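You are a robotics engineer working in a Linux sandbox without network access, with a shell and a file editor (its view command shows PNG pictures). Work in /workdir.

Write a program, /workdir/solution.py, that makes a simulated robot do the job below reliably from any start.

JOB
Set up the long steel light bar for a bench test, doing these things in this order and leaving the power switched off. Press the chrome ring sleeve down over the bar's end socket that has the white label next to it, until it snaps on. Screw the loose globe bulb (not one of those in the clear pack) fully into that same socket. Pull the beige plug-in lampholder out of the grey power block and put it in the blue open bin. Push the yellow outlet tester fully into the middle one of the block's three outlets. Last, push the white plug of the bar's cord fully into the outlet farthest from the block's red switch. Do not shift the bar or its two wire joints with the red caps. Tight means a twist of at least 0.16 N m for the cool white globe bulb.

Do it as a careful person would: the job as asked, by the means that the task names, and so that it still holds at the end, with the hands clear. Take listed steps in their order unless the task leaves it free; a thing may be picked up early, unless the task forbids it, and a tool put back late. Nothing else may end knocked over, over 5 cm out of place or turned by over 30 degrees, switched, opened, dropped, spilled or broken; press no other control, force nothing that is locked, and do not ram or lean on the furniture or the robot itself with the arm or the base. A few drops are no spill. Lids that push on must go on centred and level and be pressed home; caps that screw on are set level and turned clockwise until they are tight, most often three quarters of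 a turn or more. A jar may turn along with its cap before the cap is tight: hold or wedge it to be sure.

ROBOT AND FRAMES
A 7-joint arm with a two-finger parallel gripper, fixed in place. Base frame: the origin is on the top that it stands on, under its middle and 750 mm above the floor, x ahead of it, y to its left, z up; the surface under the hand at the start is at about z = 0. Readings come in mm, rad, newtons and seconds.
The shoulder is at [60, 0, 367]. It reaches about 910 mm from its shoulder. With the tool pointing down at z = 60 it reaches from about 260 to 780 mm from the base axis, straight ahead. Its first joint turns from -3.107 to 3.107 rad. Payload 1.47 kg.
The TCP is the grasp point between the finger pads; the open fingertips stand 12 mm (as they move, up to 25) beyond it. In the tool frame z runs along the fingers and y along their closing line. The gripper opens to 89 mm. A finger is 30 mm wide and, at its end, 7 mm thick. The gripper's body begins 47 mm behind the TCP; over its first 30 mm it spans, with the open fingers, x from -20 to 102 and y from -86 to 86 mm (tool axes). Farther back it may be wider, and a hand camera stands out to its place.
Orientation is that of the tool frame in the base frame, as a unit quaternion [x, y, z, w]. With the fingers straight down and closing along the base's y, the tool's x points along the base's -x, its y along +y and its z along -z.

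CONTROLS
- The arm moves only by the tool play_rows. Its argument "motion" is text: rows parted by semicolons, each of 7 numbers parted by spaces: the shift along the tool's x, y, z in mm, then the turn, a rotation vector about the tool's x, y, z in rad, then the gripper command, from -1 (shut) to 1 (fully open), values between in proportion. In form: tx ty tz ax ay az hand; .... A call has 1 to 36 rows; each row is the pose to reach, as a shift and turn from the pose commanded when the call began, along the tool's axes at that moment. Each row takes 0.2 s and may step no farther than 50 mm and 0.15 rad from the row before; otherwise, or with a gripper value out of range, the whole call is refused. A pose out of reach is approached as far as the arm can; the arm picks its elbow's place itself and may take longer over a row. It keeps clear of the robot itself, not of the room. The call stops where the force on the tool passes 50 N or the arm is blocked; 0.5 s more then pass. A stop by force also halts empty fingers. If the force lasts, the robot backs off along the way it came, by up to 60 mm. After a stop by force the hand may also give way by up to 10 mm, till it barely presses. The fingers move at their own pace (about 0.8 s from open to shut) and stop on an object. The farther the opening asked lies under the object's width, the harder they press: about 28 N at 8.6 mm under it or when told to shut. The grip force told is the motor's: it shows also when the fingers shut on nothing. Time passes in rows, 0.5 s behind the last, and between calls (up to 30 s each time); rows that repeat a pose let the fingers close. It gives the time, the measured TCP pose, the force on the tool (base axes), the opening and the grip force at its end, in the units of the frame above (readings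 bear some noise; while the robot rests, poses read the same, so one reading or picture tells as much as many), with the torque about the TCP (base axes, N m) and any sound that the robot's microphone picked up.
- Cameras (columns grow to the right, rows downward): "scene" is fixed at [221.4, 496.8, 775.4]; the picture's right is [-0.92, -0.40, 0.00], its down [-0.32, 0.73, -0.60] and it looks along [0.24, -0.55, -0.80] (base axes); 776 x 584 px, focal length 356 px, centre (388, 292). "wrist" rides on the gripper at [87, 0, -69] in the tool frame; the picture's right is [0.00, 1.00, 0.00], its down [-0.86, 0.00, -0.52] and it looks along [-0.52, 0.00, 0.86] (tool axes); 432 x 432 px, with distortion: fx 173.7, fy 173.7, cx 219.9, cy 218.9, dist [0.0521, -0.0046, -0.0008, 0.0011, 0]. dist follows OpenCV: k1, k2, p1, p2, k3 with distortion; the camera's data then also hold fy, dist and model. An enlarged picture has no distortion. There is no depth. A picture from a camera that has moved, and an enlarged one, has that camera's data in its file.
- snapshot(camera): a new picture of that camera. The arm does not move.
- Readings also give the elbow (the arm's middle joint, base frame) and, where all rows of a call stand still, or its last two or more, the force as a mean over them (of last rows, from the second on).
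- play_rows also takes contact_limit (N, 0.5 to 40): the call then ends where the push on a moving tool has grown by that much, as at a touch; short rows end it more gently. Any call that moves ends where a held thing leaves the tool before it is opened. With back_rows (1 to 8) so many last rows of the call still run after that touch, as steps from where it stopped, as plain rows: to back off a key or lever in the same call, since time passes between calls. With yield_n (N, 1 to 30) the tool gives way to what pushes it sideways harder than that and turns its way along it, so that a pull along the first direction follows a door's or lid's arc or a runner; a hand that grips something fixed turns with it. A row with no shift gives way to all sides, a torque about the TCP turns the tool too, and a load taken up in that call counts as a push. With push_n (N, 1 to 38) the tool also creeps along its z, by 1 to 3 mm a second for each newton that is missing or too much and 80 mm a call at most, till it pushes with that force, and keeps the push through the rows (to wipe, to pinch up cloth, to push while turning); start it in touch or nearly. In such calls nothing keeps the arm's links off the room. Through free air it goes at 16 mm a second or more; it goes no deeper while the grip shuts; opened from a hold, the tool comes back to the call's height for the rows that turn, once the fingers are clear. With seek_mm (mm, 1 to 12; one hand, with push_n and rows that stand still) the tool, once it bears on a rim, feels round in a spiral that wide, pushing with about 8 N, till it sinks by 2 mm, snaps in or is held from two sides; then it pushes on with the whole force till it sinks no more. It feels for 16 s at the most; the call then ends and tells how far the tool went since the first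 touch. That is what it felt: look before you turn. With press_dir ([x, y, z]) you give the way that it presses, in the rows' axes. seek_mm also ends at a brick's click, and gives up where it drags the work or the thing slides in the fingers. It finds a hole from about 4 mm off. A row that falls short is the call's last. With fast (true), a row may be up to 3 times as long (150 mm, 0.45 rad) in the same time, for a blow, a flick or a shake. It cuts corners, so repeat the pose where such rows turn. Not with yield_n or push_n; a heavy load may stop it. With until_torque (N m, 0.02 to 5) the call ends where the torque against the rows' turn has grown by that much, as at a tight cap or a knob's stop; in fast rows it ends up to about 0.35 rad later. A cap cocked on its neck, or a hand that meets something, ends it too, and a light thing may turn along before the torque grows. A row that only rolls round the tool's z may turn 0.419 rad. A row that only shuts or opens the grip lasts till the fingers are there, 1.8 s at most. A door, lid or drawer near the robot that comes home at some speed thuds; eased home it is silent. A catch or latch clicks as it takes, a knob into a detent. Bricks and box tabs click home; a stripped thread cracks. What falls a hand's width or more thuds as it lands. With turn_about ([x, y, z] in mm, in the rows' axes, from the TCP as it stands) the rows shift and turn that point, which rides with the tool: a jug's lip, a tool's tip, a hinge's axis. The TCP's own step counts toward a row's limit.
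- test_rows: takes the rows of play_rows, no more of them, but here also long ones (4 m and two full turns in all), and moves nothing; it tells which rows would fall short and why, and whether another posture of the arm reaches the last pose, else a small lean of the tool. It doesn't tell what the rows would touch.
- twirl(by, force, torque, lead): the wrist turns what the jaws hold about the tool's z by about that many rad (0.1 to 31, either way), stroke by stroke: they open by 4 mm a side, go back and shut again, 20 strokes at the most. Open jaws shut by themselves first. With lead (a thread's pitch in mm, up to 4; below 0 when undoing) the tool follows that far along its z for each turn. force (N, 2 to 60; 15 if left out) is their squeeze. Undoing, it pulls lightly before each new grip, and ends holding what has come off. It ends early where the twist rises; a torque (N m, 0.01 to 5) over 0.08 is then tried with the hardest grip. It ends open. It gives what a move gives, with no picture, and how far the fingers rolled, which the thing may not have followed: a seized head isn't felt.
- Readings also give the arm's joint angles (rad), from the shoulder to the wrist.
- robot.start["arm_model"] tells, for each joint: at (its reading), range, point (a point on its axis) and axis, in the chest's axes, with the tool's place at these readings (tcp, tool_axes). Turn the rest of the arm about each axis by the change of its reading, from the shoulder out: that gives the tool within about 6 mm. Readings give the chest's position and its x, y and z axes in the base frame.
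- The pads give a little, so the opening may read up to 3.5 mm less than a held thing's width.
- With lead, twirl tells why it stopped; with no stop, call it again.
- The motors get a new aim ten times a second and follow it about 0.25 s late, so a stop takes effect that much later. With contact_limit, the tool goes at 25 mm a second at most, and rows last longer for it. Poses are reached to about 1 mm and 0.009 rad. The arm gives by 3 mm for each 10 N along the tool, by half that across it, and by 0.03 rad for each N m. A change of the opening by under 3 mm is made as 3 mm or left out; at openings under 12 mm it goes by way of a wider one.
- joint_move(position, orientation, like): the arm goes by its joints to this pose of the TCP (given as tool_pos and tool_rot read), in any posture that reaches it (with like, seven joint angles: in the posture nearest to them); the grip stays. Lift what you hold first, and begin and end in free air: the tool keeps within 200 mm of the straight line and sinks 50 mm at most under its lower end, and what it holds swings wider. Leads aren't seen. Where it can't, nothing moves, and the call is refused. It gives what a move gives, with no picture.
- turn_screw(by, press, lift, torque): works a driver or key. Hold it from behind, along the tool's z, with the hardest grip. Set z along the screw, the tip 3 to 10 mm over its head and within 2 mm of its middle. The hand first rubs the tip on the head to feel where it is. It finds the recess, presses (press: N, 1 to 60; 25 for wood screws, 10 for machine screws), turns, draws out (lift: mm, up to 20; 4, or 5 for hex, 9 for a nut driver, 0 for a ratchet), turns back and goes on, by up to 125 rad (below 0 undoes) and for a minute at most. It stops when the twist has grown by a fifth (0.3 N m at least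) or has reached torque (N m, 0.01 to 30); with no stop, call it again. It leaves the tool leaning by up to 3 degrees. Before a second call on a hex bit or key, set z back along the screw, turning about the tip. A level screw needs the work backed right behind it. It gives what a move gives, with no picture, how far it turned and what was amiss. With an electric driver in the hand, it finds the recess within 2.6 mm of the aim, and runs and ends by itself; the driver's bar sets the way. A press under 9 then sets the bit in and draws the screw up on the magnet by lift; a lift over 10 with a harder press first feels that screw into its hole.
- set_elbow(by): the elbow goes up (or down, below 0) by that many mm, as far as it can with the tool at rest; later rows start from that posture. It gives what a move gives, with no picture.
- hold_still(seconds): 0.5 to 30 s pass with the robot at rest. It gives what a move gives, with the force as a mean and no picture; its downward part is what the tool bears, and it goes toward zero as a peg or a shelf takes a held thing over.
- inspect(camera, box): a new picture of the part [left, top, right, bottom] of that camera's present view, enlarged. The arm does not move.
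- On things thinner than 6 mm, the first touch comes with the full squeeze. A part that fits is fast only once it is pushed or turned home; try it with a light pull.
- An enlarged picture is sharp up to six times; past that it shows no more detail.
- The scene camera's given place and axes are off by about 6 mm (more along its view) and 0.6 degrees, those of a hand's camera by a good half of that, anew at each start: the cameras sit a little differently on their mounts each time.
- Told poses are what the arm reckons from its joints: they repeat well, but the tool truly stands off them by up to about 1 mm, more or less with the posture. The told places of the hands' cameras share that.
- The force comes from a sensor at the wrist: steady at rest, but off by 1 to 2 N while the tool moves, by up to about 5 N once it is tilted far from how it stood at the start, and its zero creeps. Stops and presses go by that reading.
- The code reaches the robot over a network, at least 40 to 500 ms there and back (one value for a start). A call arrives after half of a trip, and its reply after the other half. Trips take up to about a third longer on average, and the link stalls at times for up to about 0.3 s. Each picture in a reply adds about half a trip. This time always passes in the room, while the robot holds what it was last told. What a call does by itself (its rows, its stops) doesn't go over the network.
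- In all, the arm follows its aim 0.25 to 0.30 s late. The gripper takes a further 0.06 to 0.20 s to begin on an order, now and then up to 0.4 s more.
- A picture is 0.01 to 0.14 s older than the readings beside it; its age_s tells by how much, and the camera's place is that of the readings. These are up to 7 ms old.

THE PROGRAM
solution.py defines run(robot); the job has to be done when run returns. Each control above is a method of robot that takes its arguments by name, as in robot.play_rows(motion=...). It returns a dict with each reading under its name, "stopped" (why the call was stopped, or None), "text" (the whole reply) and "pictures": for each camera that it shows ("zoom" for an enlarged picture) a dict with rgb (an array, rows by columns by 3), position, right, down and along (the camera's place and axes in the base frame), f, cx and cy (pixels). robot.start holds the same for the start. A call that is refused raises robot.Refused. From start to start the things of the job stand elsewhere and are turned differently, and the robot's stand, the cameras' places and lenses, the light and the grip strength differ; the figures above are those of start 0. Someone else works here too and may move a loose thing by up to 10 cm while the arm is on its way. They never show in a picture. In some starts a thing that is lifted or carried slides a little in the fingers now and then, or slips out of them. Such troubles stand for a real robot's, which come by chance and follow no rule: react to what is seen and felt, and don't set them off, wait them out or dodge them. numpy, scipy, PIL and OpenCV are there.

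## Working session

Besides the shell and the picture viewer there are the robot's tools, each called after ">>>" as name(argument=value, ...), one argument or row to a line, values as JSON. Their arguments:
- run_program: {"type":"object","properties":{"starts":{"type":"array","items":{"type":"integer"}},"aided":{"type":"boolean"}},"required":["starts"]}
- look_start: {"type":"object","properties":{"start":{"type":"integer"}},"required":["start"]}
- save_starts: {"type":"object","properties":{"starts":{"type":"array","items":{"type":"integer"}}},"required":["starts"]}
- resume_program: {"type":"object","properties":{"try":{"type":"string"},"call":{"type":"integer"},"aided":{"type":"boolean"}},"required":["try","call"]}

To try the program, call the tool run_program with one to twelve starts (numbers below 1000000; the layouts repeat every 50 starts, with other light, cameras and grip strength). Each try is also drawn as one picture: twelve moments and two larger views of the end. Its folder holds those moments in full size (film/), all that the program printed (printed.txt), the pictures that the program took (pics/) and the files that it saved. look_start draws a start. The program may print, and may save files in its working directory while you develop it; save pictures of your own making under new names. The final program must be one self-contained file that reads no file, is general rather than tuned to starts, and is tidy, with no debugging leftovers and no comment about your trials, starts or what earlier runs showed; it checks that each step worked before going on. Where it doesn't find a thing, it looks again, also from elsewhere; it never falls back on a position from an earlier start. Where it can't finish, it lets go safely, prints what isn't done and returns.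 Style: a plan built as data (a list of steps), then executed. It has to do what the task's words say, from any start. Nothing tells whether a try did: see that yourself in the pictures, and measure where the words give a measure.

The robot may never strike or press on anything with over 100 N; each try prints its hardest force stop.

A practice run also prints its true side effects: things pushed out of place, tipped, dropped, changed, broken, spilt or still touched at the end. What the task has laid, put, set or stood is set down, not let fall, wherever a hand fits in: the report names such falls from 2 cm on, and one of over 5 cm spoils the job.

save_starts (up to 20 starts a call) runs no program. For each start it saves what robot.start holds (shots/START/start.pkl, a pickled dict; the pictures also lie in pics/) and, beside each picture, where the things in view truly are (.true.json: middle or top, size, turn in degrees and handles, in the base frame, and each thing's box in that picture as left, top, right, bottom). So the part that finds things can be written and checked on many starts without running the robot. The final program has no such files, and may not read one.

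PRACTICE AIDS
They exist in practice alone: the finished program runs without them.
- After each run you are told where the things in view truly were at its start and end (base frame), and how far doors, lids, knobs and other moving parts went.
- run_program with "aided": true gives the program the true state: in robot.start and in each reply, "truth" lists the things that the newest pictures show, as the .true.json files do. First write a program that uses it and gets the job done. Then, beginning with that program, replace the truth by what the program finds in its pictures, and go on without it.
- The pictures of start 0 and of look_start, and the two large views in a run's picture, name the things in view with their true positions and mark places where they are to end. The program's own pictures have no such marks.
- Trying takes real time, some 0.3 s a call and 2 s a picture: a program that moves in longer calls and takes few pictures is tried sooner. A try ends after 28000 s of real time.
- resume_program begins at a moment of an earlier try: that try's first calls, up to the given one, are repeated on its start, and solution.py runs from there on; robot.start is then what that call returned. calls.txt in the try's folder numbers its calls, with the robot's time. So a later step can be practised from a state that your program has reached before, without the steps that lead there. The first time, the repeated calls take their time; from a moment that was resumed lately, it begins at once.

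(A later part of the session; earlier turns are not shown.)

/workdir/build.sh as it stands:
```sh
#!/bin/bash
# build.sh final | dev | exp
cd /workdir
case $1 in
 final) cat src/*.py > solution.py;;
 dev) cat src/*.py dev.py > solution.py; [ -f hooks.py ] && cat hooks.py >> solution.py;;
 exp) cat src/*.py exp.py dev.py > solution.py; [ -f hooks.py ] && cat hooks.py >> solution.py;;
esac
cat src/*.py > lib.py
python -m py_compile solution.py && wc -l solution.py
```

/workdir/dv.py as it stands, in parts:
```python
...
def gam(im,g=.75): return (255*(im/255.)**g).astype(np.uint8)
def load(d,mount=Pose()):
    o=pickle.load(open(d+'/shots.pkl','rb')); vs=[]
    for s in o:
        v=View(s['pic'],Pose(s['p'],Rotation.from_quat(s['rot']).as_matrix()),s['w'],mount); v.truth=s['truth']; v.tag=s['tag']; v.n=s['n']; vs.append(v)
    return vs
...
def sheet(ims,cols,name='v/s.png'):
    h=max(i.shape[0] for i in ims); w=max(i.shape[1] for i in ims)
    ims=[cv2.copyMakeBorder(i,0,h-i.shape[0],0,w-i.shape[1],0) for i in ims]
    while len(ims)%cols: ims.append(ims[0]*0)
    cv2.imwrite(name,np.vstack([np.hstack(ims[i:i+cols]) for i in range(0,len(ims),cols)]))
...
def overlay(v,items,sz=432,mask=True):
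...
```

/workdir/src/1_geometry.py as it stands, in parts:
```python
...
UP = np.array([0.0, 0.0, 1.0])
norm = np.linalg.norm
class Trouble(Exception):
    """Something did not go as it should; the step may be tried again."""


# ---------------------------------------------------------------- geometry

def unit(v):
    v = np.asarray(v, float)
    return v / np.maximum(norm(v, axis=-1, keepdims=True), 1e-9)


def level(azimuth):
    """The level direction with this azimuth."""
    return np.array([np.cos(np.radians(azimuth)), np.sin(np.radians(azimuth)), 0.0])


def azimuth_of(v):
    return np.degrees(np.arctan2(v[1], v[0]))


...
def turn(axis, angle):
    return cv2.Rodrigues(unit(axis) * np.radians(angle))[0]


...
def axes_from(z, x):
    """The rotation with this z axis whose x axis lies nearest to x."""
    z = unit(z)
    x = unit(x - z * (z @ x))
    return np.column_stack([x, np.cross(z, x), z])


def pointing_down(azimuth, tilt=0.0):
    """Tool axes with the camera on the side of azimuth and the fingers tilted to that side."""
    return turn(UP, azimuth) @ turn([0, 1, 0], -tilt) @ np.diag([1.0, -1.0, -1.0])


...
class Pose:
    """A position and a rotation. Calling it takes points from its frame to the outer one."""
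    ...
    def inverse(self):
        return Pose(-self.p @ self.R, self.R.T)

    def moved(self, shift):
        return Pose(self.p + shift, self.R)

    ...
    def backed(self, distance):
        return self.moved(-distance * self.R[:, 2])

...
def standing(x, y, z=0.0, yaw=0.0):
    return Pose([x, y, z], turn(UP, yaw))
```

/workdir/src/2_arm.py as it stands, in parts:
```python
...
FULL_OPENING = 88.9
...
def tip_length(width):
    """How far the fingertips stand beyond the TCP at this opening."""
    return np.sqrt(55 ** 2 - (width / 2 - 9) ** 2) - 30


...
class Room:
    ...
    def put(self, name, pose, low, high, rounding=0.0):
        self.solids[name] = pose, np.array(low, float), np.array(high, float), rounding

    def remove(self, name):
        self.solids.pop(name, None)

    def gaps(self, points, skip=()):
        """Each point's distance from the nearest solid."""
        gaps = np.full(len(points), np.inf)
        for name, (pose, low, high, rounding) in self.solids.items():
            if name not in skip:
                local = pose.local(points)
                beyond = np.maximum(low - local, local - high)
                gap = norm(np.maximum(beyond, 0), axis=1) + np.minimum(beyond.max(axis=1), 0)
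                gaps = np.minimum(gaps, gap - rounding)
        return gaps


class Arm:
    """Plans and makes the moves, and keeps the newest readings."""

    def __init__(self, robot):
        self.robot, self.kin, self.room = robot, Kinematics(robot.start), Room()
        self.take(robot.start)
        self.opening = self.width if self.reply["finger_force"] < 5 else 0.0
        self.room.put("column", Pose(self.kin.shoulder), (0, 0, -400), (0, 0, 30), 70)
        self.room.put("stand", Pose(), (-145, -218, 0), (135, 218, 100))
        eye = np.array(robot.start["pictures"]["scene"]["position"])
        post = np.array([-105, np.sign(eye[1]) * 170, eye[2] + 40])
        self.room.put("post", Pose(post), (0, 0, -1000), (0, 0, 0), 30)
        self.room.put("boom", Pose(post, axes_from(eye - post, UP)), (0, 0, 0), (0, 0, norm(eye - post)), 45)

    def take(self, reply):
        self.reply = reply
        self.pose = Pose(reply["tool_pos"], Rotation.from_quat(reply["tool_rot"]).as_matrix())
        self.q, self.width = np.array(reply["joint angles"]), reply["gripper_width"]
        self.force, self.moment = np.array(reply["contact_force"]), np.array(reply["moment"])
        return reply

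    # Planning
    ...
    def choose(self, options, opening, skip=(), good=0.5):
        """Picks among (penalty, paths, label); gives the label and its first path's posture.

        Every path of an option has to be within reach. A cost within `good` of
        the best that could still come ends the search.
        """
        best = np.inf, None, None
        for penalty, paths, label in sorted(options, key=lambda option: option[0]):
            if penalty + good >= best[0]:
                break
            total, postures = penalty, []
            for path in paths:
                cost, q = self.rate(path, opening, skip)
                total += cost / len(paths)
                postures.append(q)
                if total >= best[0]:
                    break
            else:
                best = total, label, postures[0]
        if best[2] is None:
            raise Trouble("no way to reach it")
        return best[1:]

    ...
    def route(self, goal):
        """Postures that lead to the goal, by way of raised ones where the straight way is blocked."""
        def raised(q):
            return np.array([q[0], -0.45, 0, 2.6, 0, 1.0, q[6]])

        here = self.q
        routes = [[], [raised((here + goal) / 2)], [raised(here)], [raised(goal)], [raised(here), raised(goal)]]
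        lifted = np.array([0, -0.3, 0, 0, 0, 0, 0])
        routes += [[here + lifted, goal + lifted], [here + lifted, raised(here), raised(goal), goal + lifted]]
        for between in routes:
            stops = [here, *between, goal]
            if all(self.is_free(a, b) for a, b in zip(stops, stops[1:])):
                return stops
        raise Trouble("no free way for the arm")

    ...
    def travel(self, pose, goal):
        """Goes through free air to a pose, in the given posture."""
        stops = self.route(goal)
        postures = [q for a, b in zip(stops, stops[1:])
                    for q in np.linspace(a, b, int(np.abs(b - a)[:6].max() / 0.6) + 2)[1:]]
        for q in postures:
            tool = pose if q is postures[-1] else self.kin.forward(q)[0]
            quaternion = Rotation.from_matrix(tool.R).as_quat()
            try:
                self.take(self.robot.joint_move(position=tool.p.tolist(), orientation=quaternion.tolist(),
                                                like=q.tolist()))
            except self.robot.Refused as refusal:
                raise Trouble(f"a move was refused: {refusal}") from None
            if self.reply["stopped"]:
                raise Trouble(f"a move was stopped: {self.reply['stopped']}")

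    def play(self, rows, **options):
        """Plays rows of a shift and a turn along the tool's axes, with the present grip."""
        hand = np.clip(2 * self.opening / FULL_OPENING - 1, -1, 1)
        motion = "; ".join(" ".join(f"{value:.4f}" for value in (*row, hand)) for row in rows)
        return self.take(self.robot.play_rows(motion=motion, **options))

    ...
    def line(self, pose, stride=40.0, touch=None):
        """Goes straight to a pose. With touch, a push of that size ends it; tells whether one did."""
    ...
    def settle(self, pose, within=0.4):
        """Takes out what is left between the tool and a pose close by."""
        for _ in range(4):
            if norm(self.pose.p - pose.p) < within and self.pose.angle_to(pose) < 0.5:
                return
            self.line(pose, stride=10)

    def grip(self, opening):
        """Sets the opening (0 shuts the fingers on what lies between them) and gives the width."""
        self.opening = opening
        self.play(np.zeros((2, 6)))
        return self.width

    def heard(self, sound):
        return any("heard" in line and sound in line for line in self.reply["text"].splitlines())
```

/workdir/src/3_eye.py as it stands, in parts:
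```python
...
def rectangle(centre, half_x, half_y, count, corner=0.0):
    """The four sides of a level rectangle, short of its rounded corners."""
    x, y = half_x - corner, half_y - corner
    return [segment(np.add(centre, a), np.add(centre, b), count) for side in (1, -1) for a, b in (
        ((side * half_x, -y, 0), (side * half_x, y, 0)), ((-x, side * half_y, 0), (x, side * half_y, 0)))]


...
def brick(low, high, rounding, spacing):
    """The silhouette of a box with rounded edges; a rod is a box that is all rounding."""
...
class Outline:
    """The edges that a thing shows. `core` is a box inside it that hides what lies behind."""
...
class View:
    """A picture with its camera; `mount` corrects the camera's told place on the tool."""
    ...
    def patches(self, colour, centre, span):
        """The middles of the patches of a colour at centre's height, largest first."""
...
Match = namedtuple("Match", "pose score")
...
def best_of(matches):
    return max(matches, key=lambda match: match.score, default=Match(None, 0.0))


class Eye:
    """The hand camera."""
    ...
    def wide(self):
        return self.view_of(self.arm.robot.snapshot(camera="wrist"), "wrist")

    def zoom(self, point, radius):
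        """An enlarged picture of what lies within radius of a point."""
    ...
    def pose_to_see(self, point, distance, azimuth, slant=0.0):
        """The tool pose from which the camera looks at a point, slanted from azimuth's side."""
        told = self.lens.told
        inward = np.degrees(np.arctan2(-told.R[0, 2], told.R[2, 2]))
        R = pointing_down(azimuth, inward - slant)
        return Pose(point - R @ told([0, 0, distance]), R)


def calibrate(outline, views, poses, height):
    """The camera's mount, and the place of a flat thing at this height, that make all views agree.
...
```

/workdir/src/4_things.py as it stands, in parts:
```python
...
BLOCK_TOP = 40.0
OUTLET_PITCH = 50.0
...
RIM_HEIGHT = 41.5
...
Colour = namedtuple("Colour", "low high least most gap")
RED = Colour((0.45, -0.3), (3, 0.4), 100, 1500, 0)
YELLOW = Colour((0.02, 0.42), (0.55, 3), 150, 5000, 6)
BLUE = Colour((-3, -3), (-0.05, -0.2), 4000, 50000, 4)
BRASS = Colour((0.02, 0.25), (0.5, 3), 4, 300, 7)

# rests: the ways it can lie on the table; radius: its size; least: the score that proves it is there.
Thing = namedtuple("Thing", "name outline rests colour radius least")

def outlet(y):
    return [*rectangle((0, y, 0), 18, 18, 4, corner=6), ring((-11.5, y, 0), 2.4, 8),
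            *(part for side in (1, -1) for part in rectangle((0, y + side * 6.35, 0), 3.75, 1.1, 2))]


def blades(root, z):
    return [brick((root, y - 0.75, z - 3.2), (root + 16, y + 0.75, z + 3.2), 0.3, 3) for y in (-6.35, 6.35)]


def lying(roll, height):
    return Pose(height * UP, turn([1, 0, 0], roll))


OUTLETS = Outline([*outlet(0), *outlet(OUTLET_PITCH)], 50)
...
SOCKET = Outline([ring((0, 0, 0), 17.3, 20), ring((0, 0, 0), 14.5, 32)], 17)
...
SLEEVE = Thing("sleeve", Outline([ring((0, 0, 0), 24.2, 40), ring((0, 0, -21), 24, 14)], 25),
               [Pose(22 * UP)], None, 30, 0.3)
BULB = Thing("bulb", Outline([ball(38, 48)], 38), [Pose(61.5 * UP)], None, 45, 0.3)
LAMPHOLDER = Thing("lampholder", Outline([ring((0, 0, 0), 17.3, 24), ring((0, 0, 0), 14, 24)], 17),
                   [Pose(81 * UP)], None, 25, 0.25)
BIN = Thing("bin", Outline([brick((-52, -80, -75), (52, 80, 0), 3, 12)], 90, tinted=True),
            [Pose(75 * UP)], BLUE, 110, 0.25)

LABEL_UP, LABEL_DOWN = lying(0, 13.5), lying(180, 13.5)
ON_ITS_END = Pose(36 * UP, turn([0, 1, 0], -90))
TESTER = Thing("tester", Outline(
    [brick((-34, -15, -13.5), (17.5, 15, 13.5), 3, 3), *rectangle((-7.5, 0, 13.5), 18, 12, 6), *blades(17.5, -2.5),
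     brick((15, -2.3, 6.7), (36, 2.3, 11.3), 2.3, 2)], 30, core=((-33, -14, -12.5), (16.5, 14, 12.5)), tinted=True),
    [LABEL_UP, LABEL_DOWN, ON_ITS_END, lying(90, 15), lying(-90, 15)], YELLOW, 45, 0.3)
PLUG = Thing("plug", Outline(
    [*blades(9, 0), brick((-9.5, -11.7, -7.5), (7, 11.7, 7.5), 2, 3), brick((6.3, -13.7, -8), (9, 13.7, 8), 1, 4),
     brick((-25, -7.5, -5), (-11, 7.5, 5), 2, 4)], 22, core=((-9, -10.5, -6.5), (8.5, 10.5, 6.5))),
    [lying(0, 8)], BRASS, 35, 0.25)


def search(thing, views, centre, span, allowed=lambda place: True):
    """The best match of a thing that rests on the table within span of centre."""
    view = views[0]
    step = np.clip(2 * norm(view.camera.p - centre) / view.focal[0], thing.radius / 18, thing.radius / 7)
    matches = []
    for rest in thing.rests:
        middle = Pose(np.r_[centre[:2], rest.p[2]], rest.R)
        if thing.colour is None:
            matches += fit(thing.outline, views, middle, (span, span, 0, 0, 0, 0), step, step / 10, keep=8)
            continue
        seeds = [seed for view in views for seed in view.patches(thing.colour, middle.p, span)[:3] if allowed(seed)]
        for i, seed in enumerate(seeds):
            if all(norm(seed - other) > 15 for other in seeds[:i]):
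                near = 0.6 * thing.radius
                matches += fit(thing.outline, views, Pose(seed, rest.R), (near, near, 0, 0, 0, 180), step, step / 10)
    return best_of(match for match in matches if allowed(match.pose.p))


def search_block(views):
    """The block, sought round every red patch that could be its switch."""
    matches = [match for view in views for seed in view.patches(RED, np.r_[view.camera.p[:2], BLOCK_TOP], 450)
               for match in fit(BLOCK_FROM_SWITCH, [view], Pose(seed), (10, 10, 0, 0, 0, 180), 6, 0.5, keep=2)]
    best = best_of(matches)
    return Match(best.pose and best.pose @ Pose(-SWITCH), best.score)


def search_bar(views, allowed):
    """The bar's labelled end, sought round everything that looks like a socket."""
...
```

```bash
cd /workdir && python - <<'E'
import re
s=open('src/4_things.py').read()
a=s.index('LABEL_UP, LABEL_DOWN'); b=s.index('PLUG = Thing')
s=s[:a]+'''LABEL_UP, LABEL_DOWN = lying(0, 13.5), lying(180, 13.5)
ON_ITS_END = Pose(33 * UP, turn([0, 1, 0], -90))
TESTER = Thing("tester", Outline(
    [brick((-33, -15.5, -13.5), (17.5, 15.5, 13.5), 2.5, 3), *rectangle((-7.6, 0, 13.5), 18.1, 13, 6),
     *blades(17.5, -2.5), brick((15.5, -2.05, 6.95), (36, 2.05, 11.05), 2.05, 2)],
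    30, core=((-32, -14.5, -12.5), (16.5, 14.5, 12.5)), tinted=True),
    [LABEL_UP, LABEL_DOWN, ON_ITS_END, lying(90, 15.5), lying(-90, 15.5)], YELLOW, 45, 0.3)
'''+s[b:]
s=s.replace('YELLOW = Colour((0.02, 0.42)','YELLOW = Colour((0.02, 0.3)')
a=s.index('def search(thing'); b=s.index('def search_block')
s=s[:a]+'''def search(thing, views, centre, span, allowed):
    """The matches of a thing that rests on the table within span of centre: one for each place, best first."""
    pixel = norm(views[0].camera.p - centre) / views[0].focal[0]
    step = np.clip(2 * pixel, thing.radius / 12, thing.radius / 7)
    matches = []
    for rest in thing.rests:
        middle = Pose(np.r_[centre[:2], rest.p[2]], rest.R)
        if thing.colour is None:
            matches += fit(thing.outline, views, middle, (span, span, 0, 0, 0, 0), step, step / 12, keep=8)
            continue
        seeds = [seed for view in views for seed in view.patches(thing.colour, middle.p, span + thing.radius)]
        near = thing.radius * (0.7 if thing.colour is BRASS else 0.35)
        for seed in list(filter(allowed, seeds))[:4]:
            matches += fit(thing.outline, views, Pose(seed, rest.R), (near, near, 0, 0, 0, 180), step, step / 12)
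    matches = sorted((match for match in matches if allowed(match.pose.p)), key=lambda match: -match.score)
    return [match for i, match in enumerate(matches)
            if all(norm(match.pose.p - better.pose.p) > thing.radius for better in matches[:i])]


'''+s[b:]
open('src/4_things.py','w').write(s)

s=open('src/2_arm.py').read()
s=s.replace('''        self.take(robot.start)
''','''        self.sounds = ""
        self.take(robot.start)
''')
s=s.replace('''reply["moment"])
        return reply''','''reply["moment"])
        self.sounds += "".join(line for line in reply["text"].splitlines() if line.startswith("heard"))
        return reply''')
a=s.index('    def heard(')
s=s[:a]+'''    def nudge(self, shift, **options):
        """One row that shifts the tool's aim; tells whether it was stopped."""
        return bool(self.play([np.r_[shift @ self.pose.R, 0, 0, 0]], **options)["stopped"])

    def press(self, most, enough=lambda: False):
        """Pushes straight down, ever harder, till there is a snap, `enough` says so or the force is `most`."""
        aim, idle = self.pose.p.copy(), self.force[2]
        for _ in range(40):
            if self.heard("snap") or enough() or self.force[2] - idle >= most:
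                return
            step = np.clip((most - self.force[2] + idle) / 4, 1.0, 2.5)
            if self.nudge(np.r_[np.clip(0.7 * (aim - self.pose.p)[:2], -1, 1), -step]):
                return

    def listen(self):
        self.sounds = ""

    def heard(self, sound):
        """Whether this sound has come since the last listen()."""
        return sound in self.sounds
'''
open('src/2_arm.py','w').write(s)
E
cat > src/5_bench.py <<'E'


# ---------------------------------------------------------------- looking, taking and laying down

HOVER = 70.0                # how far a thing is lifted to be carried
Hold = namedtuple("Hold", "pose width opening squeeze penalty")     # pose: the tool's, in the thing's frame

# Furniture and clutter as (low corner, high corner, rounding), from the table under the block's origin.
FURNITURE = {
    "wall": ((440, -2000, 0), (900, 2000, 2000), 0),
    "shelf": ((190, -2000, 640), (900, 2000, 900), 0),
    "brackets": ((300, -2000, 470), (900, 2000, 900), 0),
    "cabinet": ((-400, -1200, 0), (900, -420, 340), 0),
    "mirror": ((320, 215, 0), (900, 1000, 600), 0),
    "lamp": ((142, 801, 400), (142, 1100, 400), 100),
    "dish": ((265, -45, 0), (435, 125, 42), 0),
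    "pen": ((85, -90, 0), (105, 80, 19), 0),
    "screwdriver": ((85, -320, 0), (125, -140, 31), 0),
    "block": ((-31, -250, 0), (31, 79, BLOCK_TOP), 0),
}
LOOKOUTS = [(130, -200), (130, 50), (130, 300), (130, 550), (-130, 570), (-40, 300)]
SPARE_PLACES = [(180, 300), (190, 230), (110, 270), (120, 190), (200, 160), (230, 340), (110, 350)]


def round_holds(height, width, opening, squeeze=0.0, tilts=(0,)):
    """Holds from above for an upright round thing, with the TCP this far over its origin."""
    return [Hold(Pose(height * UP, pointing_down(azimuth, tilt)), width, opening, squeeze, abs(tilt) / 10)
            for tilt in tilts for azimuth in range(0, 360, 20)]


def flat_hold(angle, side, tips, width, opening, roll=0.0, penalty=0.0):
    """A hold across a thing's y, the fingers pointing at an angle from its x toward its z.

    tips is the (x, z) of the fingertips; side puts the camera on one side or the other.
    """
    R = turn([0, 1, 0], -angle)
    pose = Pose((tips[0], 0, tips[1]), axes_from(R[:, 0], side * R[:, 2])).backed(tip_length(width))
    return Hold(Pose(R=turn([1, 0, 0], roll)) @ pose, width, opening, 0.0, penalty)


def taking(grasp):
    """The tool's way to a grasp and up from it."""
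    return [grasp.backed(50).raised(60), grasp.backed(50), grasp, grasp.raised(HOVER)]


def leaving(grasp):
    return taking(grasp)[::-1]


def turned(pose, step=20):
    """A pose in all its turns about the upright."""
    return [Pose(pose.p, turn(UP, yaw) @ pose.R) for yaw in range(0, 360, step)]


def rest_of(thing, pose):
    """Which of its rests a thing is in."""
    return max(thing.rests, key=lambda rest: rest.R[2] @ pose.R[2])


class Bench:
    """The robot at the bench: what it has found there, and how it handles loose things."""

    def __init__(self, robot):
        self.arm = Arm(robot)
        self.eye, self.room = Eye(self.arm), self.arm.room
        self.block = self.floor = self.bar = None
        self.places = {}        # where each loose thing was last seen
        self.load = None        # the thing in the hand,
        self.hold = None        # how it was taken,
        self.held = None        # and its pose in the tool frame

    # Looking

    def go(self, poses):
        """Travels to the best of some (penalty, pose)."""
        self.arm.travel(*self.arm.choose([(cost, [[pose]], pose) for cost, pose in poses], self.arm.width))

    def look_at(self, point, distance, slant=10, swing=0):
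        """Brings the camera before a point, slanted from the side that lies `swing` off the far one."""
        azimuth = azimuth_of(point - self.arm.kin.shoulder) + swing
        self.go([(abs(aside) / 60 + abs(over) / 15,
                  self.eye.pose_to_see(point, distance, azimuth + aside, slant + over))
                 for aside in (0, 30, -30, 60, -60, 90, -90) for over in (0, 15, -15, -30, -45)])

    def on_bench(self, point):
        x, y, _ = self.floor.local(point)
        return -330 < x < 320 and -420 < y < 720 and self.room.gap_to("stand", point) > 0

    def note(self, thing, pose):
        """Keeps a thing's place, and keeps the arm clear of it."""
        self.places[thing.name] = pose
        self.room.put(thing.name, pose, *thing.bulk)

    def find(self, thing, near):
        """Where a loose thing lies: sought where it was last seen, or near a point, then everywhere."""
        last = self.places.get(thing.name)
        start = near if last is None else last.p
        lookouts = sorted((self.floor([x, y, 0]) for x, y in LOOKOUTS), key=lambda point: norm(point - start))
        for centre in [start, *lookouts]:
            centre = np.r_[centre[:2], thing.rests[0].p[2]]
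            try:
                self.look_at(centre, 300)
                views = [self.eye.zoom(centre, 140)] if thing.colour is BRASS else [self.eye.wide()]
                for match in search(thing, views, centre, 280, self.on_bench)[:2]:
                    pose = self.examine(thing, match.pose.p) if match.score > 0.6 * thing.least else None
                    if pose:
                        return pose
            except OutOfReach:
                continue
        raise Trouble(f"the {thing.name} is not to be found")

    def examine(self, thing, point):
        """A close look from above at what may be the thing; gives its pose or None."""
        self.look_at(point, 130 + 1.5 * thing.radius, slant=0)
        best = best_of(search(thing, [self.eye.zoom(point, thing.radius + 20)], point, 20, self.on_bench))
        if best.score < thing.least:
            return None
        self.note(thing, best.pose)
        return best.pose

    def track(self, thing, pose):
        """The thing's exact pose if it still lies about there, else None."""
        twist = 0 if thing.colour is None else 8
        view = self.eye.zoom(pose.p, thing.radius + 5)
        best = fit(thing.outline, [view], pose, (4, 4, 0, 0, 0, twist), 1.5, keep=2)[0]
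        if best.score < thing.least:
            return None
        self.note(thing, best.pose)
        return best.pose

    # Taking

    def pick(self, thing, holds):
        """Goes to a thing at its noted place and shuts the fingers on it, in the best of some holds."""
        arm, pose = self.arm, self.places[thing.name]
        hold, posture = arm.choose([(hold.penalty, [taking(pose @ hold.pose)], hold) for hold in holds],
                                   holds[0].opening, skip=[thing.name])
        arm.travel(taking(pose @ hold.pose)[0], posture)
        arm.grip(hold.opening)
        for stop in 0, 1:
            arm.line(taking(pose @ hold.pose)[stop])
            pose = self.track(thing, pose)
            if pose is None:
                raise Moved(f"the {thing.name} is no longer where it was")
        way = taking(pose @ hold.pose)
        arm.settle(way[1])
        if arm.line(way[2], stride=8, touch=5) and norm(arm.pose.p - way[2].p) > 3:
            arm.line(way[1])
            raise Moved(f"the fingers met something on the way to the {thing.name}")
        if abs(arm.grip(hold.squeeze) - hold.width) > 4:
            arm.grip(hold.opening)
            arm.line(way[1])
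            raise Moved(f"the fingers did not shut on the {thing.name}")
        self.room.remove(thing.name)
        self.load, self.hold = thing, hold._replace(width=arm.width)
        self.held = hold.pose.inverse().moved((pose.p - (arm.pose @ hold.pose.inverse()).p) @ arm.pose.R * (1, 0, 1))

    def still_held(self):
        """Tells whether the thing is still in the hand; if not, notes where it was lost."""
        if self.load and self.arm.width < self.hold.width - 4:
            below = (self.arm.pose @ self.held).p * (1, 1, 0)
            self.places[self.load.name], self.load = self.load.rests[0].moved(below), None
        return self.load is not None

    def check_hold(self):
        name = self.load.name
        if not self.still_held():
            raise Trouble(f"the {name} slipped out of the fingers")

    def lift(self, height=HOVER):
        self.arm.line(self.arm.pose.raised(height), stride=20)
        self.check_hold()

    def measure_held(self):
        """Sees how the thing sits in the fingers, for it may have slid."""
        thing, tool = self.load, self.arm.pose
        guess = tool @ self.held
        view = self.eye.zoom(guess.p, thing.radius + 5)
        pitch = 0 if thing is BULB else 12
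        best = fit(thing.outline, [view], guess, (8, 0, 8, 0, pitch, 0), 1.5, axes=tool.R)[0]
        if best.score < 0.7 * thing.least:
            raise Trouble(f"the {thing.name} does not sit well in the fingers")
        self.held = tool.inverse() @ best.pose

    # Laying down

    def tool_for(self, pose):
        """The tool's pose that puts the held thing in this pose."""
        return pose @ self.held.inverse()

    def carry(self, targets, then=lambda pose: [], skip=()):
        """Takes the held thing over the best of some (penalty, pose), and gives that pose.

        `then` gives further ways of the tool that have to be open with the thing there.
        """
        options = [(cost, [leaving(self.tool_for(pose)), *then(pose)], pose) for cost, pose in targets]
        pose, posture = self.arm.choose(options, self.hold.opening, skip)
        self.arm.travel(self.tool_for(pose).raised(HOVER), posture)
        self.check_hold()
        return pose

    def line_up(self, pose, height):
        """Holds the thing exactly this far over a pose."""
        self.arm.line(self.tool_for(pose).raised(height + 10), stride=20)
        self.check_hold()
        self.measure_held()
        self.arm.line(self.tool_for(pose).raised(height), stride=10)
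        self.arm.settle(self.tool_for(pose).raised(height))

    def touch_down(self, pose, force=2.5, beyond=10):
        """Lowers the thing till it bears; gives how far over the pose that is."""
        tool = self.tool_for(pose)
        self.arm.line(tool.raised(-beyond), stride=2, touch=force)
        self.check_hold()
        return self.arm.pose.p[2] - tool.p[2]

    def let_go(self):
        """Opens the fingers and draws them back and up; gives the pose that the thing was left in."""
        arm, pose = self.arm, self.arm.pose @ self.held
        arm.grip(self.hold.opening)
        self.note(self.load, pose)
        self.load = None
        for stop in leaving(arm.pose)[2:]:
            arm.line(stop, stride=25)
        return pose

    def spare_poses(self, rest):
        """Poses in a rest on the free part of the table, as (penalty, pose)."""
        places = [self.floor([x, y, 0]) for x, y in SPARE_PLACES]
        free = [place for place in places if self.room.gaps(place[None], skip=["table"])[0] > 55]
        return [(i / 5, pose) for i, place in enumerate(free) for pose in turned(rest.moved(place), 30)]

    def lay(self, rest, next_holds=()):
        """Sets the held thing down on a free place, so that one can take it in the next hold."""
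        thing = self.load
        pose = self.carry(self.spare_poses(rest), lambda pose: [taking(pose @ hold.pose) for hold in next_holds[:1]])
        self.line_up(pose, 12)
        self.touch_down(pose)
        left = self.let_go()
        self.note(thing, Pose(np.r_[left.p[:2], pose.p[2]], pose.R))
E
python - <<'E'
s=open('/workdir/src/1_geometry.py').read()
s=s.replace('''may be tried again."""
''','''may be tried again."""


class OutOfReach(Trouble):
    """The arm has no way to a pose."""


class Moved(Trouble):
    """A thing is not where it was seen."""
''')
open('/workdir/src/1_geometry.py','w').write(s)
s=open('/workdir/src/2_arm.py').read()
s=s.replace('raise Trouble("no way to reach it")','raise OutOfReach("there is no way to reach it")').replace('raise Trouble("no free way for the arm")','raise OutOfReach("there is no free way for the arm")').replace('raise Trouble(f"a move was refused','raise OutOfReach(f"a move was refused')
a=s.index('    def gaps(self'); b=s.index('class Arm')
s=s[:a]+'''    def gap_to(self, name, points):
        pose, low, high, rounding = self.solids[name]
        local = pose.local(points)
        beyond = np.maximum(low - local, local - high)
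        return norm(np.maximum(beyond, 0), axis=-1) + np.minimum(beyond.max(axis=-1), 0) - rounding

    def gaps(self, points, skip=()):
        """Each point's distance from the nearest solid."""
        return np.min([self.gap_to(name, points) for name in self.solids if name not in skip], axis=0)


'''+s[b:]
open('/workdir/src/2_arm.py','w').write(s)
s=open('/workdir/src/4_things.py').read()
s=s.replace('''# rests: the ways it can lie on the table; radius: its size; least: the score that proves it is there.
Thing = namedtuple("Thing", "name outline rests colour radius least")''','''# rests: the ways it can lie on the table; radius: its size; least: the score that proves it is there;
# bulk: the corners and rounding of a box that holds it.
Thing = namedtuple("Thing", "name outline rests colour radius least bulk")''')
s=s.replace("None, 30, 0.3)","None, 30, 0.3, ((-24, -24, -22), (24, 24, 0), 0))")
s=s.replace('''[Pose(61.5 * UP)], None, 45, 0.3)''','''[Pose(61.5 * UP)], None, 45, 0.3, ((0, 0, -30), (0, 0, 0), 38))''')
s=s.replace("None, 25, 0.25)","None, 25, 0.25, ((-18, -18, -57), (18, 18, 0), 0))")
s=s.replace("BLUE, 110, 0.25)","BLUE, 110, 0.25, ((-53, -83, -75), (53, 83, 0), 0))")
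s=s.replace("lying(-90, 15.5)], YELLOW, 45, 0.3)","lying(-90, 15.5)],\n    YELLOW, 45, 0.3, ((-33, -16, -14), (36, 16, 14), 0))")
s=s.replace("BRASS, 35, 0.25)","BRASS, 35, 0.25, ((-25, -14, -8), (25, 14, 8), 0))")
open('/workdir/src/4_things.py','w').write(s)
E
cat > src/6_job.py <<'E'


# ---------------------------------------------------------------- the job

SLEEVE_HOLDS = round_holds(11, 49.5, 66, tilts=(0, 10, 20, 30))
BULB_HOLDS = round_holds(5, 76.5, FULL_OPENING, squeeze=70)
LAMPHOLDER_HOLDS = round_holds(-11, 35, 52)
BULB_PITCH = 3.6
BULB_TWIST = 0.26           # N m; well over what counts as tight


def tester_holds(angle, tips, roll=0.0, sides=(-1,)):
    """Holds of the tester; rolled by a quarter turn, they go across its thinner way."""
    width = 27 if roll % 180 else 31
    return [flat_hold(angle, side, tips, width, width + 22, roll) for side in sides]


def in_outlet(y, front, facing):
    """The pose, in the block's frame, of a thing whose point `front` is pushed home onto an outlet."""
    return Pose((0, y, 0), axes_from(np.array([facing, 0.0, 0.0]), -UP)) @ Pose(-np.array(front))


class Job(Bench):
    """The steps of the job. Each raises Trouble unless it has seen or felt that it worked."""

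    def __init__(self, robot):
        super().__init__(robot)
        self.blows = self.pulls = 0
        self.bulb_set = self.lampholder_out = False

    def survey(self):
        """Finds the block and the bar from high above, and learns how the camera sits."""
        arm, views = self.arm, []
        self.room.put("things", Pose(), (150, -900, 0), (900, 900, 130))
        self.room.put("shelf", Pose(), (380, -900, 640), (900, 900, 900))
        sweep = [-50, 10, 65] if azimuth_of(arm.pose.p) < 10 else [65, 10, -50]
        block = bar = Match(None, 0.0)
        for count, azimuth in enumerate([*sweep, 90, 40, -20, -80], 1):
            place = arm.kin.shoulder * (1, 1, 0) + 334 * level(azimuth) + 311 * UP
            self.go([(0, Pose(place, pointing_down(azimuth, 15)))])
            views.append(self.eye.wide())
            if count >= 3:
                block = search_block(views)
                if block.score > 0.35:
                    self.set_block(block.pose)
                    bar = search_bar(views, self.on_bench)
                    if bar.score > 0.25:
                        break
        else:
            raise Trouble("the power block and the light bar are not both to be found")
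        self.set_bar(bar.pose)
        self.learn_mount()

    def set_block(self, pose):
        self.block, self.floor = pose, standing(*pose.p[:2], 0, pose.yaw)
        for name, solid in FURNITURE.items():
            self.room.put(name, self.floor, *solid)
        self.note(LAMPHOLDER, LAMPHOLDER.rests[0].moved(self.floor([0, -OUTLET_PITCH, 0])))

    def set_bar(self, pose):
        self.bar = pose
        self.room.put("bar", pose, (-53, -23.5, -RIM_HEIGHT), (53, 460, 20 - RIM_HEIGHT))
        self.room.put("sockets", pose, (-10, 0, -RIM_HEIGHT), (10, 440, -10), 10)

    def learn_mount(self):
        """Looks at the two free outlets from five sides, which fixes their place and the camera's mount."""
        middle, views, poses = self.block([0, OUTLET_PITCH / 2, 0]), [], []
        for distance, slant, swing in (260, 20, 0), (190, 30, 70), (170, 10, 0), (190, 30, -70), (260, 35, 130):
            try:
                self.look_at(middle, distance, slant, swing)
            except OutOfReach:
                continue
            view = self.eye.zoom(middle, 60)
            match = fit(OUTLETS, [view], poses[-1] if poses else self.block, (12, 12, 2, 0, 0, 2), 1.5)[0]
            if match.score > 0.4:
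                views.append(view), poses.append(match.pose)
        if len(views) < 3:
            raise Trouble("the outlets are not clearly seen")
        self.eye.mount, block = calibrate(OUTLETS, views, poses, BLOCK_TOP)
        self.set_block(block)

    def find_socket(self):
        """The exact place of the labelled socket, from close above."""
        self.look_at(self.bar.p, 190)
        view = self.eye.zoom(self.bar.p, 45)
        match = fit(SOCKET, [view], self.bar, (15, 15, 0, 0, 0, 0), 1.5)[0]
        if match.score < 0.3:
            raise Trouble("the socket is not clearly seen")
        self.set_bar(match.pose)
        return match.pose.p

    def fetch(self, thing, holds, near):
        """Finds a thing and lifts it, following it if it is moved meanwhile."""
        for _ in range(4):
            self.find(thing, near)
            try:
                self.pick(thing, holds)
            except Moved as trouble:
                print(trouble)
                continue
            return self.lift()
        raise Trouble(f"the {thing.name} could not be taken")

    def press_sleeve(self):
        arm = self.arm
        if BULB.name not in self.places:
            self.find(BULB, self.bar([80, -60, 0]))
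            self.room.remove("things")
        socket = self.find_socket()
        self.fetch(SLEEVE, SLEEVE_HOLDS, socket)
        seat = self.carry([(0, pose) for pose in turned(Pose(socket + 2.5 * UP))], skip=["sockets", "bar"])
        self.line_up(seat, 26)
        arm.listen()
        if self.touch_down(seat, force=1.5) > 6:
            raise Trouble("the sleeve caught on the socket's rim")
        # The snap takes more force than the fingers can keep up, so the push is a brisk one.
        run_up, follow = (50, 24) if self.blows else (16, 20)
        self.blows += 1
        if not arm.heard("snap"):
            arm.line(arm.pose.raised(run_up), stride=10)
            self.check_hold()
            arm.nudge(-(run_up + follow) * UP, fast=run_up + follow > 50)
        if not arm.heard("snap"):
            raise Trouble("the sleeve did not snap on")
        self.let_go()
        self.note(SLEEVE, seat)

    def set_bulb(self):
        socket = self.find_socket()
        self.fetch(BULB, BULB_HOLDS, socket)
        seat = self.carry([(0, pose) for pose in turned(Pose(socket + 44.5 * UP))])
        self.line_up(seat, 25)
        if self.touch_down(seat, force=3) > 6:
            raise Trouble("the bulb did not go into the socket")
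        self.let_go()

    def tighten_bulb(self):
        arm = self.arm
        centre = np.r_[self.bar.p[:2], self.places[BULB.name].p[2]]
        grasps = turned(Pose(centre + 5 * UP, pointing_down(0)))
        grasp, posture = arm.choose([(0, [taking(grasp)], grasp) for grasp in grasps], FULL_OPENING, [BULB.name])
        arm.travel(taking(grasp)[0], posture)
        arm.line(grasp, stride=10, touch=5)
        total = 0.0
        for _ in range(10):
            arm.grip(FULL_OPENING)
            self.roll(-1.8 - arm.q[6], 0.4)
            arm.settle(Pose(centre + 5 * UP, pointing_down(arm.pose.yaw)))
            arm.grip(70)
            idle, begun = arm.moment[2], arm.q[6]
            arm.nudge(-0.8 * UP)
            stopped = self.roll(3.6, 0.12, lead=BULB_PITCH, until_torque=0.1)
            while stopped and arm.q[6] < 2.8 and abs(arm.moment[2] - idle) < BULB_TWIST:
                self.roll(0.05, 0.05, lead=BULB_PITCH)
            total += arm.q[6] - begun
            centre[2] -= (arm.q[6] - begun) * BULB_PITCH / (2 * np.pi)
            if abs(arm.moment[2] - idle) >= BULB_TWIST:
                break
        else:
            raise Trouble("the bulb does not get tight")
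        print("bulb turned by", total)
        arm.grip(FULL_OPENING)
        arm.line(arm.pose.raised(100), stride=25)
        self.note(BULB, Pose(centre))

    def roll(self, angle, stride, lead=0.0, **options):
        """Turns the tool about its own axis by so many rad, going down a thread of this lead."""
        angles = np.linspace(0, angle, int(abs(angle) / stride - 1e-6) + 2)[1:]
        return self.arm.play([(0, 0, a * lead / (2 * np.pi), 0, 0, a) for a in angles], **options)["stopped"]

    def bin_lampholder(self):
        arm = self.arm
        self.find(BIN, self.floor([200, -30, 0]))
        self.pick(LAMPHOLDER, LAMPHOLDER_HOLDS)
        arm.listen()
        arm.line(arm.pose.raised(40), stride=20)
        self.check_hold()
        if not arm.heard("pop"):
            raise Trouble("the lampholder did not come out")
        self.lift(40)
        place = self.places[BIN.name]
        seat = self.carry([(0, Pose(place.p - 14 * UP, place.R @ turn(UP, 90 + flip - self.hold.pose.yaw + 90))) for flip in (0, 180)], skip=[BIN.name])
        if self.track(BIN, place) is None:
            raise Trouble("the bin has moved")
        arm.line(self.tool_for(seat).raised(20), stride=10, touch=4)
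        self.touch_down(seat)
        self.let_go()

    def plug_tester(self):
        near = self.floor([100, 150, 0])
        stand_up = {LABEL_UP: 0, TESTER.rests[3]: -90, TESTER.rests[4]: 90}
        turn_over, plug_in = tester_holds(123, (-16, -1.5)), tester_holds(29, (-4, -1.5))
        pose = self.find(TESTER, near)
        for _ in range(12):
            rest = rest_of(TESTER, pose)
            roll = stand_up.get(rest, 180)
            if rest is LABEL_DOWN:
                holds, goal, after = plug_in, None, None
            elif rest is ON_ITS_END:
                holds, goal, after = turn_over, LABEL_DOWN, plug_in
            else:
                holds, goal, after = tester_holds(-147, (-16, 1.5), roll), ON_ITS_END, turn_over
            try:
                try:
                    self.pick(TESTER, holds)
                except OutOfReach:
                    above = tester_holds(180, (-16, 0), sides=(1, -1)) if rest is ON_ITS_END else tester_holds(-90, (-12, -9), roll, (1, -1))
                    goal, after = rest, holds
                    self.pick(TESTER, above)
            except Moved as trouble:
                print(trouble)
                pose = self.find(TESTER, near)
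                continue
            self.lift()
            if goal is None:
                break
            self.lay(goal, after)
            pose = self.places[TESTER.name]
        else:
            raise Trouble("the tester could not be turned over")
        seat = self.block @ in_outlet(0, (17.5, 0, -2.5), -1)
        self.start_in_outlet(seat, 18.5)
        self.press_home(TESTER, seat, 33)

    def start_in_outlet(self, seat, prongs):
        """Puts the held thing's prongs into an outlet, far enough for it to stand there."""
        arm = self.arm
        self.carry([(0, seat)], skip=["block"])
        self.line_up(seat, prongs + 6)
        arm.listen()
        if self.touch_down(seat, force=3, beyond=0) > prongs - 3:
            arm.play(np.zeros((3, 6)), push_n=10, seek_mm=5, press_dir=(-UP @ arm.pose.R).tolist())
        arm.press(13)
        height = arm.pose.p[2] - self.tool_for(seat).p[2]
        print("started at", height)
        arm.nudge(3 * UP)
        if height > prongs - 5:
            raise Trouble(f"the {self.load.name} did not find the slots")
        self.let_go()

    def press_home(self, thing, seat, back):
        """Presses on the back of a thing that stands in an outlet till it snaps in."""
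        arm = self.arm
        if arm.heard("snap"):
            return
        top = Pose(seat([-back, 0, 0]) + tip_length(0) * UP, pointing_down(0))
        tool, posture = arm.choose([(0, [[tool.raised(50), tool]], tool) for tool in turned(top)], 0, [thing.name])
        arm.grip(0)
        arm.travel(tool.raised(50), posture)
        arm.settle(tool.raised(50))
        arm.line(tool.raised(-3), stride=4, touch=3)
        arm.press(46)
        print("pressed to", arm.pose.p[2] - tool.p[2])
        arm.line(tool.raised(60), stride=10)
        if not arm.heard("snap"):
            raise Trouble(f"the {thing.name} did not snap in")
        self.note(thing, seat)

    def recover(self):
        """After trouble: lays down what is still held, and brings the open hand up."""
        arm = self.arm
        if self.still_held():
            arm.line(arm.pose.raised(max(0.0, 110 - (arm.pose @ self.held).p[2])), stride=10)
            self.lay(rest_of(self.load, arm.pose @ self.held))
        else:
            arm.line(arm.pose.raised(max(0.0, 170 - arm.pose.p[2])), stride=15)


Step = namedtuple("Step", "title action tries")


def build_plan(job):
    return [
        Step("find the power block and the light bar", job.survey, 2),
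        Step("press the sleeve onto the labelled socket", job.press_sleeve, 6),
        Step("set the bulb in that socket", job.set_bulb, 5),
        Step("screw the bulb tight", job.tighten_bulb, 3),
        Step("move the lampholder from the block to the bin", job.bin_lampholder, 5),
        Step("push the tester into the middle outlet", job.plug_tester, 5),
    ]


def carry_out(job, step):
    """Does a step, with its further tries; tells whether it is done."""
    for _ in range(step.tries):
        try:
            step.action()
            return True
        except Trouble as trouble:
            print(f"While trying to {step.title}: {trouble}.")
        try:
            job.recover()
        except Trouble as trouble:
            print(f"While clearing up: {trouble}.")
    return False


def run(robot):
    job = Job(robot)
    plan = build_plan(job)
    for index, step in enumerate(plan):
        if not carry_out(job, step):
            print("Not done:", "; ".join(left.title for left in plan[index:]))
            return
    print("The job is done.")
E
cat > dev.py <<'E'


# ================================================================ development only
import pickle as _pickle, time as _time, traceback as _tb, base64 as _b64, zlib as _zlib
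np.set_printoptions(precision=1, suppress=True, linewidth=220)
_LOG = open('log.txt', 'w'); _SHOTS = []; _T0 = _time.process_time(); _print = print
RESUME = None; FIRST = 0; LAST = 99; _STATES = {}
def log(*a):
    _LOG.write(' '.join(str(x) for x in a) + '\n'); _LOG.flush()
def print(*a):
    log('PRINT', *a); _print(*a)
def _caller():
    return '>'.join(f.name for f in _tb.extract_stack()[:-2] if f.name not in ('<module>', 'run', '_run', 'call', 'play', 'wrap', '<lambda>', 'view_of', 'carry_out', '_carry') and 'solution' in f.filename)[-70:]
class Recorder:
    def __init__(s, robot):
        s._r = robot; s.start = robot.start; s.Refused = robot.Refused; s.n = 0; s.last = robot.start; s.truth = None
    def __getattr__(s, name):
        def call(**kw):
            s.n += 1
            try: r = getattr(s._r, name)(**kw)
            except s.Refused as e:
                log('#%d' % s.n, name, 'REFUSED', e, _caller(), kw.get('like')); raise
            known = ('time', 'tool_', 'contact_force', 'moment', 'gripper_w', 'finger_f', 'joint angles', 'elbow', 'joints allow', 'chest', 'truth', 'mean force', 'stops so far', 'picture', 'zoom', 'wrist')
            extra = [l[:150] for l in r['text'].split('\n') if l and not l.startswith(known)]
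            if name in ('inspect', 'snapshot'):
                pic = list(r['pictures'].values())[-1]; s.truth = r.get('truth')
                _SHOTS.append(dict(n=s.n, tag=_caller(), pic=pic, p=s.last['tool_pos'], rot=s.last['tool_rot'], w=s.last['gripper_width'], truth=r.get('truth'), fits=[], mount=(_JOB[0].eye.mount.p, _JOB[0].eye.mount.R)))
                log('#%d' % s.n, 'pic', len(_SHOTS) - 1, _caller())
            elif 'tool_pos' in r:
                s.last = r
                log('#%d' % s.n, name[:5], _caller(), 't%.0f' % r['time'], np.array(r['tool_pos']), 'F', np.array(r['contact_force']), 'M', r['moment'], 'w', r['gripper_width'], 'q', np.round(r['joint angles'], 2).tolist(), extra or '')
            else: log('#%d' % s.n, name, r['text'])
            return r
        return call
_NAMES = dict(SLEEVE='chrome socket sleeve', BULB='cool white globe bulb', LAMPHOLDER='plug-in lampholder', BIN='parts bin', TESTER='outlet tester', PLUG='extension cord plug', SOCKET='fourth lampholder', OUTLETS='middle bench outlet')
def _oname(o):
    for k, v in globals().items():
        if k.isupper() and (v is o or getattr(v, 'outline', None) is o): return k
def _report(name, m):
    if m.pose is None: return log('   SEE', name, 'none')
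    _SHOTS[-1]['fits'].append((name, m.pose.p, m.pose.R, m.score))
    t = [(x['centre'], x.get('yaw'), x.get('tilt')) for x in _JOB[0].arm.robot.truth or [] if x['name'] == _NAMES.get(name) and 'centre' in x]
    log('   SEE', name, '%.2f' % m.score, m.pose.p, 'yaw %.0f' % m.pose.yaw, 'up', np.round(m.pose.R[2], 2).tolist(), 'TRUE %s' % t if t else '')
_fit = fit; _search = search; _JOB = [None]
def fit(outline, *a, **k):
    r = _fit(outline, *a, **k)
    if not _tb.extract_stack()[-2].name.startswith(('search', '<listcomp>')): _report(_oname(outline), r[0])
    return r
def search(thing, *a, **k):
    t = _time.process_time(); r = _search(thing, *a, **k)
    for m in r[:2] or [Match(None, 0)]: _report(_oname(thing.outline), m)
    if _time.process_time() - t > 3: log('   slow search %.0f' % (_time.process_time() - t))
    return r
_choose = Arm.choose
def _ch(self, options, *a, **k):
    t = _time.process_time()
    try: return _choose(self, options, *a, **k)
    finally:
        if _time.process_time() - t > 3: log('   slow choose %.0f' % (_time.process_time() - t), len(options))
Arm.choose = _ch
def _enc(v):
    if isinstance(v, Pose): return ('Pose', v.p, v.R)
    if isinstance(v, dict): return {k: _enc(x) for k, x in v.items()}
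    if type(v) in (tuple, list): return type(v)(_enc(x) for x in v)
    return v
def _dec(v):
    if isinstance(v, tuple) and len(v) == 3 and isinstance(v[0], str) and v[0] == 'Pose': return Pose(v[1], v[2])
    if isinstance(v, dict): return {k: _dec(x) for k, x in v.items()}
    if type(v) in (tuple, list): return type(v)(_dec(x) for x in v)
    return v
_carry = carry_out; _Job = Job; _plan = build_plan
def carry_out(job, step):
    i = [s.title for s in _plan(job)].index(step.title)
    if not FIRST <= i <= LAST: return True
    rec = job.arm.robot
    st = {k: v for k, v in rec.start.items() if k not in ('truth', 'pictures')}
    st['pictures'] = {k: {**p, 'rgb': None} for k, p in rec.start['pictures'].items()}
    _STATES[i] = dict(n=rec.n, start=st, job=_enc({k: v for k, v in vars(job).items() if k not in ('arm', 'eye', 'room', 'load', 'hold', 'held')}), solids=_enc(job.room.solids), mount=_enc(job.eye.mount), opening=job.arm.opening)
    log('STEP', i, step.title, 'after call', rec.n)
    return _carry(job, step)
def Job(robot):
    if RESUME:
        S = _pickle.loads(_zlib.decompress(_b64.b64decode(RESUME))); now = robot.start
        for p in S['start']['pictures'].values(): p['rgb'] = np.zeros((432, 432, 3), np.uint8)
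        robot.start = S['start']; robot.n = S['n']
    job = _JOB[0] = _Job(robot)
    if RESUME:
        vars(job).update(_dec(S['job'])); job.room.solids.update(_dec(S['solids'])); job.eye.mount = _dec(S['mount']); job.arm.opening = S['opening']; job.arm.take(now)
        for k in set(job.room.solids) - set(S['solids']): job.room.remove(k)
    return job
_run = run
def run(robot):
    try: _run(Recorder(robot))
    except Exception: print(_tb.format_exc())
    finally:
        log('CPU', _time.process_time() - _T0); _pickle.dump(_SHOTS, open('shots.pkl', 'wb')); _pickle.dump(_STATES, open('states.pkl', 'wb'))
E
cat > res.py <<'E'
# res.py RUNDIR STEP [LAST]  -> hooks.py
import sys,pickle,zlib,base64,glob
d=glob.glob('runs/'+sys.argv[1]+'*')[0]; i=int(sys.argv[2]); S=pickle.load(open(d+'/states.pkl','rb'))[i]
open('hooks.py','w').write('RESUME=%r\nFIRST=%d\nLAST=%s\n'%(base64.b64encode(zlib.compress(pickle.dumps(S))),i,sys.argv[3] if len(sys.argv)>3 else 99))
print(d,'call',S['n'])
E
cat > sp.py <<'E'
import pickle,sys,glob,cv2,numpy as np,lib
from dv import *
# sp.py RUNGLOB idx|all cols size [raw]
d=sys.argv[1]; ds=sorted(glob.glob('runs/'+d+'*')) if d!='-' else [sorted(glob.glob('runs/*'))[-1]]
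cols=int(sys.argv[3]); sz=int(sys.argv[4]) if len(sys.argv)>4 else 432
ims=[]
for d in ds:
    o=pickle.load(open(d+'/shots.pkl','rb'))
    a=sys.argv[2]
    idx=range(len(o)) if a=='all' else range(*[int(v) for v in a.split(':')]) if a[0].isdigit() and ':' in a else [int(i) for i in a.split(',')] if a[-1].isdigit() else [i for i,s in enumerate(o) if re.search(a,s['tag'])]
    for i in idx:
        if i>=len(o): continue
        s=o[i]; v=View(s['pic'],Pose(s['p'],Rotation.from_quat(s['rot']).as_matrix()),s['w'],Pose(*s.get('mount',())))
        items=[(getattr(getattr(lib,n),'outline',getattr(lib,n)),Pose(p,R)) for n,p,R,sc in s.get('fits',[])[:2]] if len(sys.argv)<6 else []
        if s['pic']['rgb'].shape[0]!=s['pic']['rgb'].shape[1]: im=cv2.resize(np.ascontiguousarray(gam(s['pic']['rgb'])[...,::-1]),(sz*4//3,sz),interpolation=cv2.INTER_AREA)
        else: im=overlay(v,items,sz,False)
        cv2.putText(im,'%s:%d %s'%(d.split('start')[1],i,' '.join('%.2f'%f[3] for f in s.get('fits',[])[:2])),(3,14),0,.5,(0,255,255)); ims.append(im)
sheet(ims,cols)
E
rm -f hooks.py; ./build.sh dev
```

```text
1441 solution.py
```

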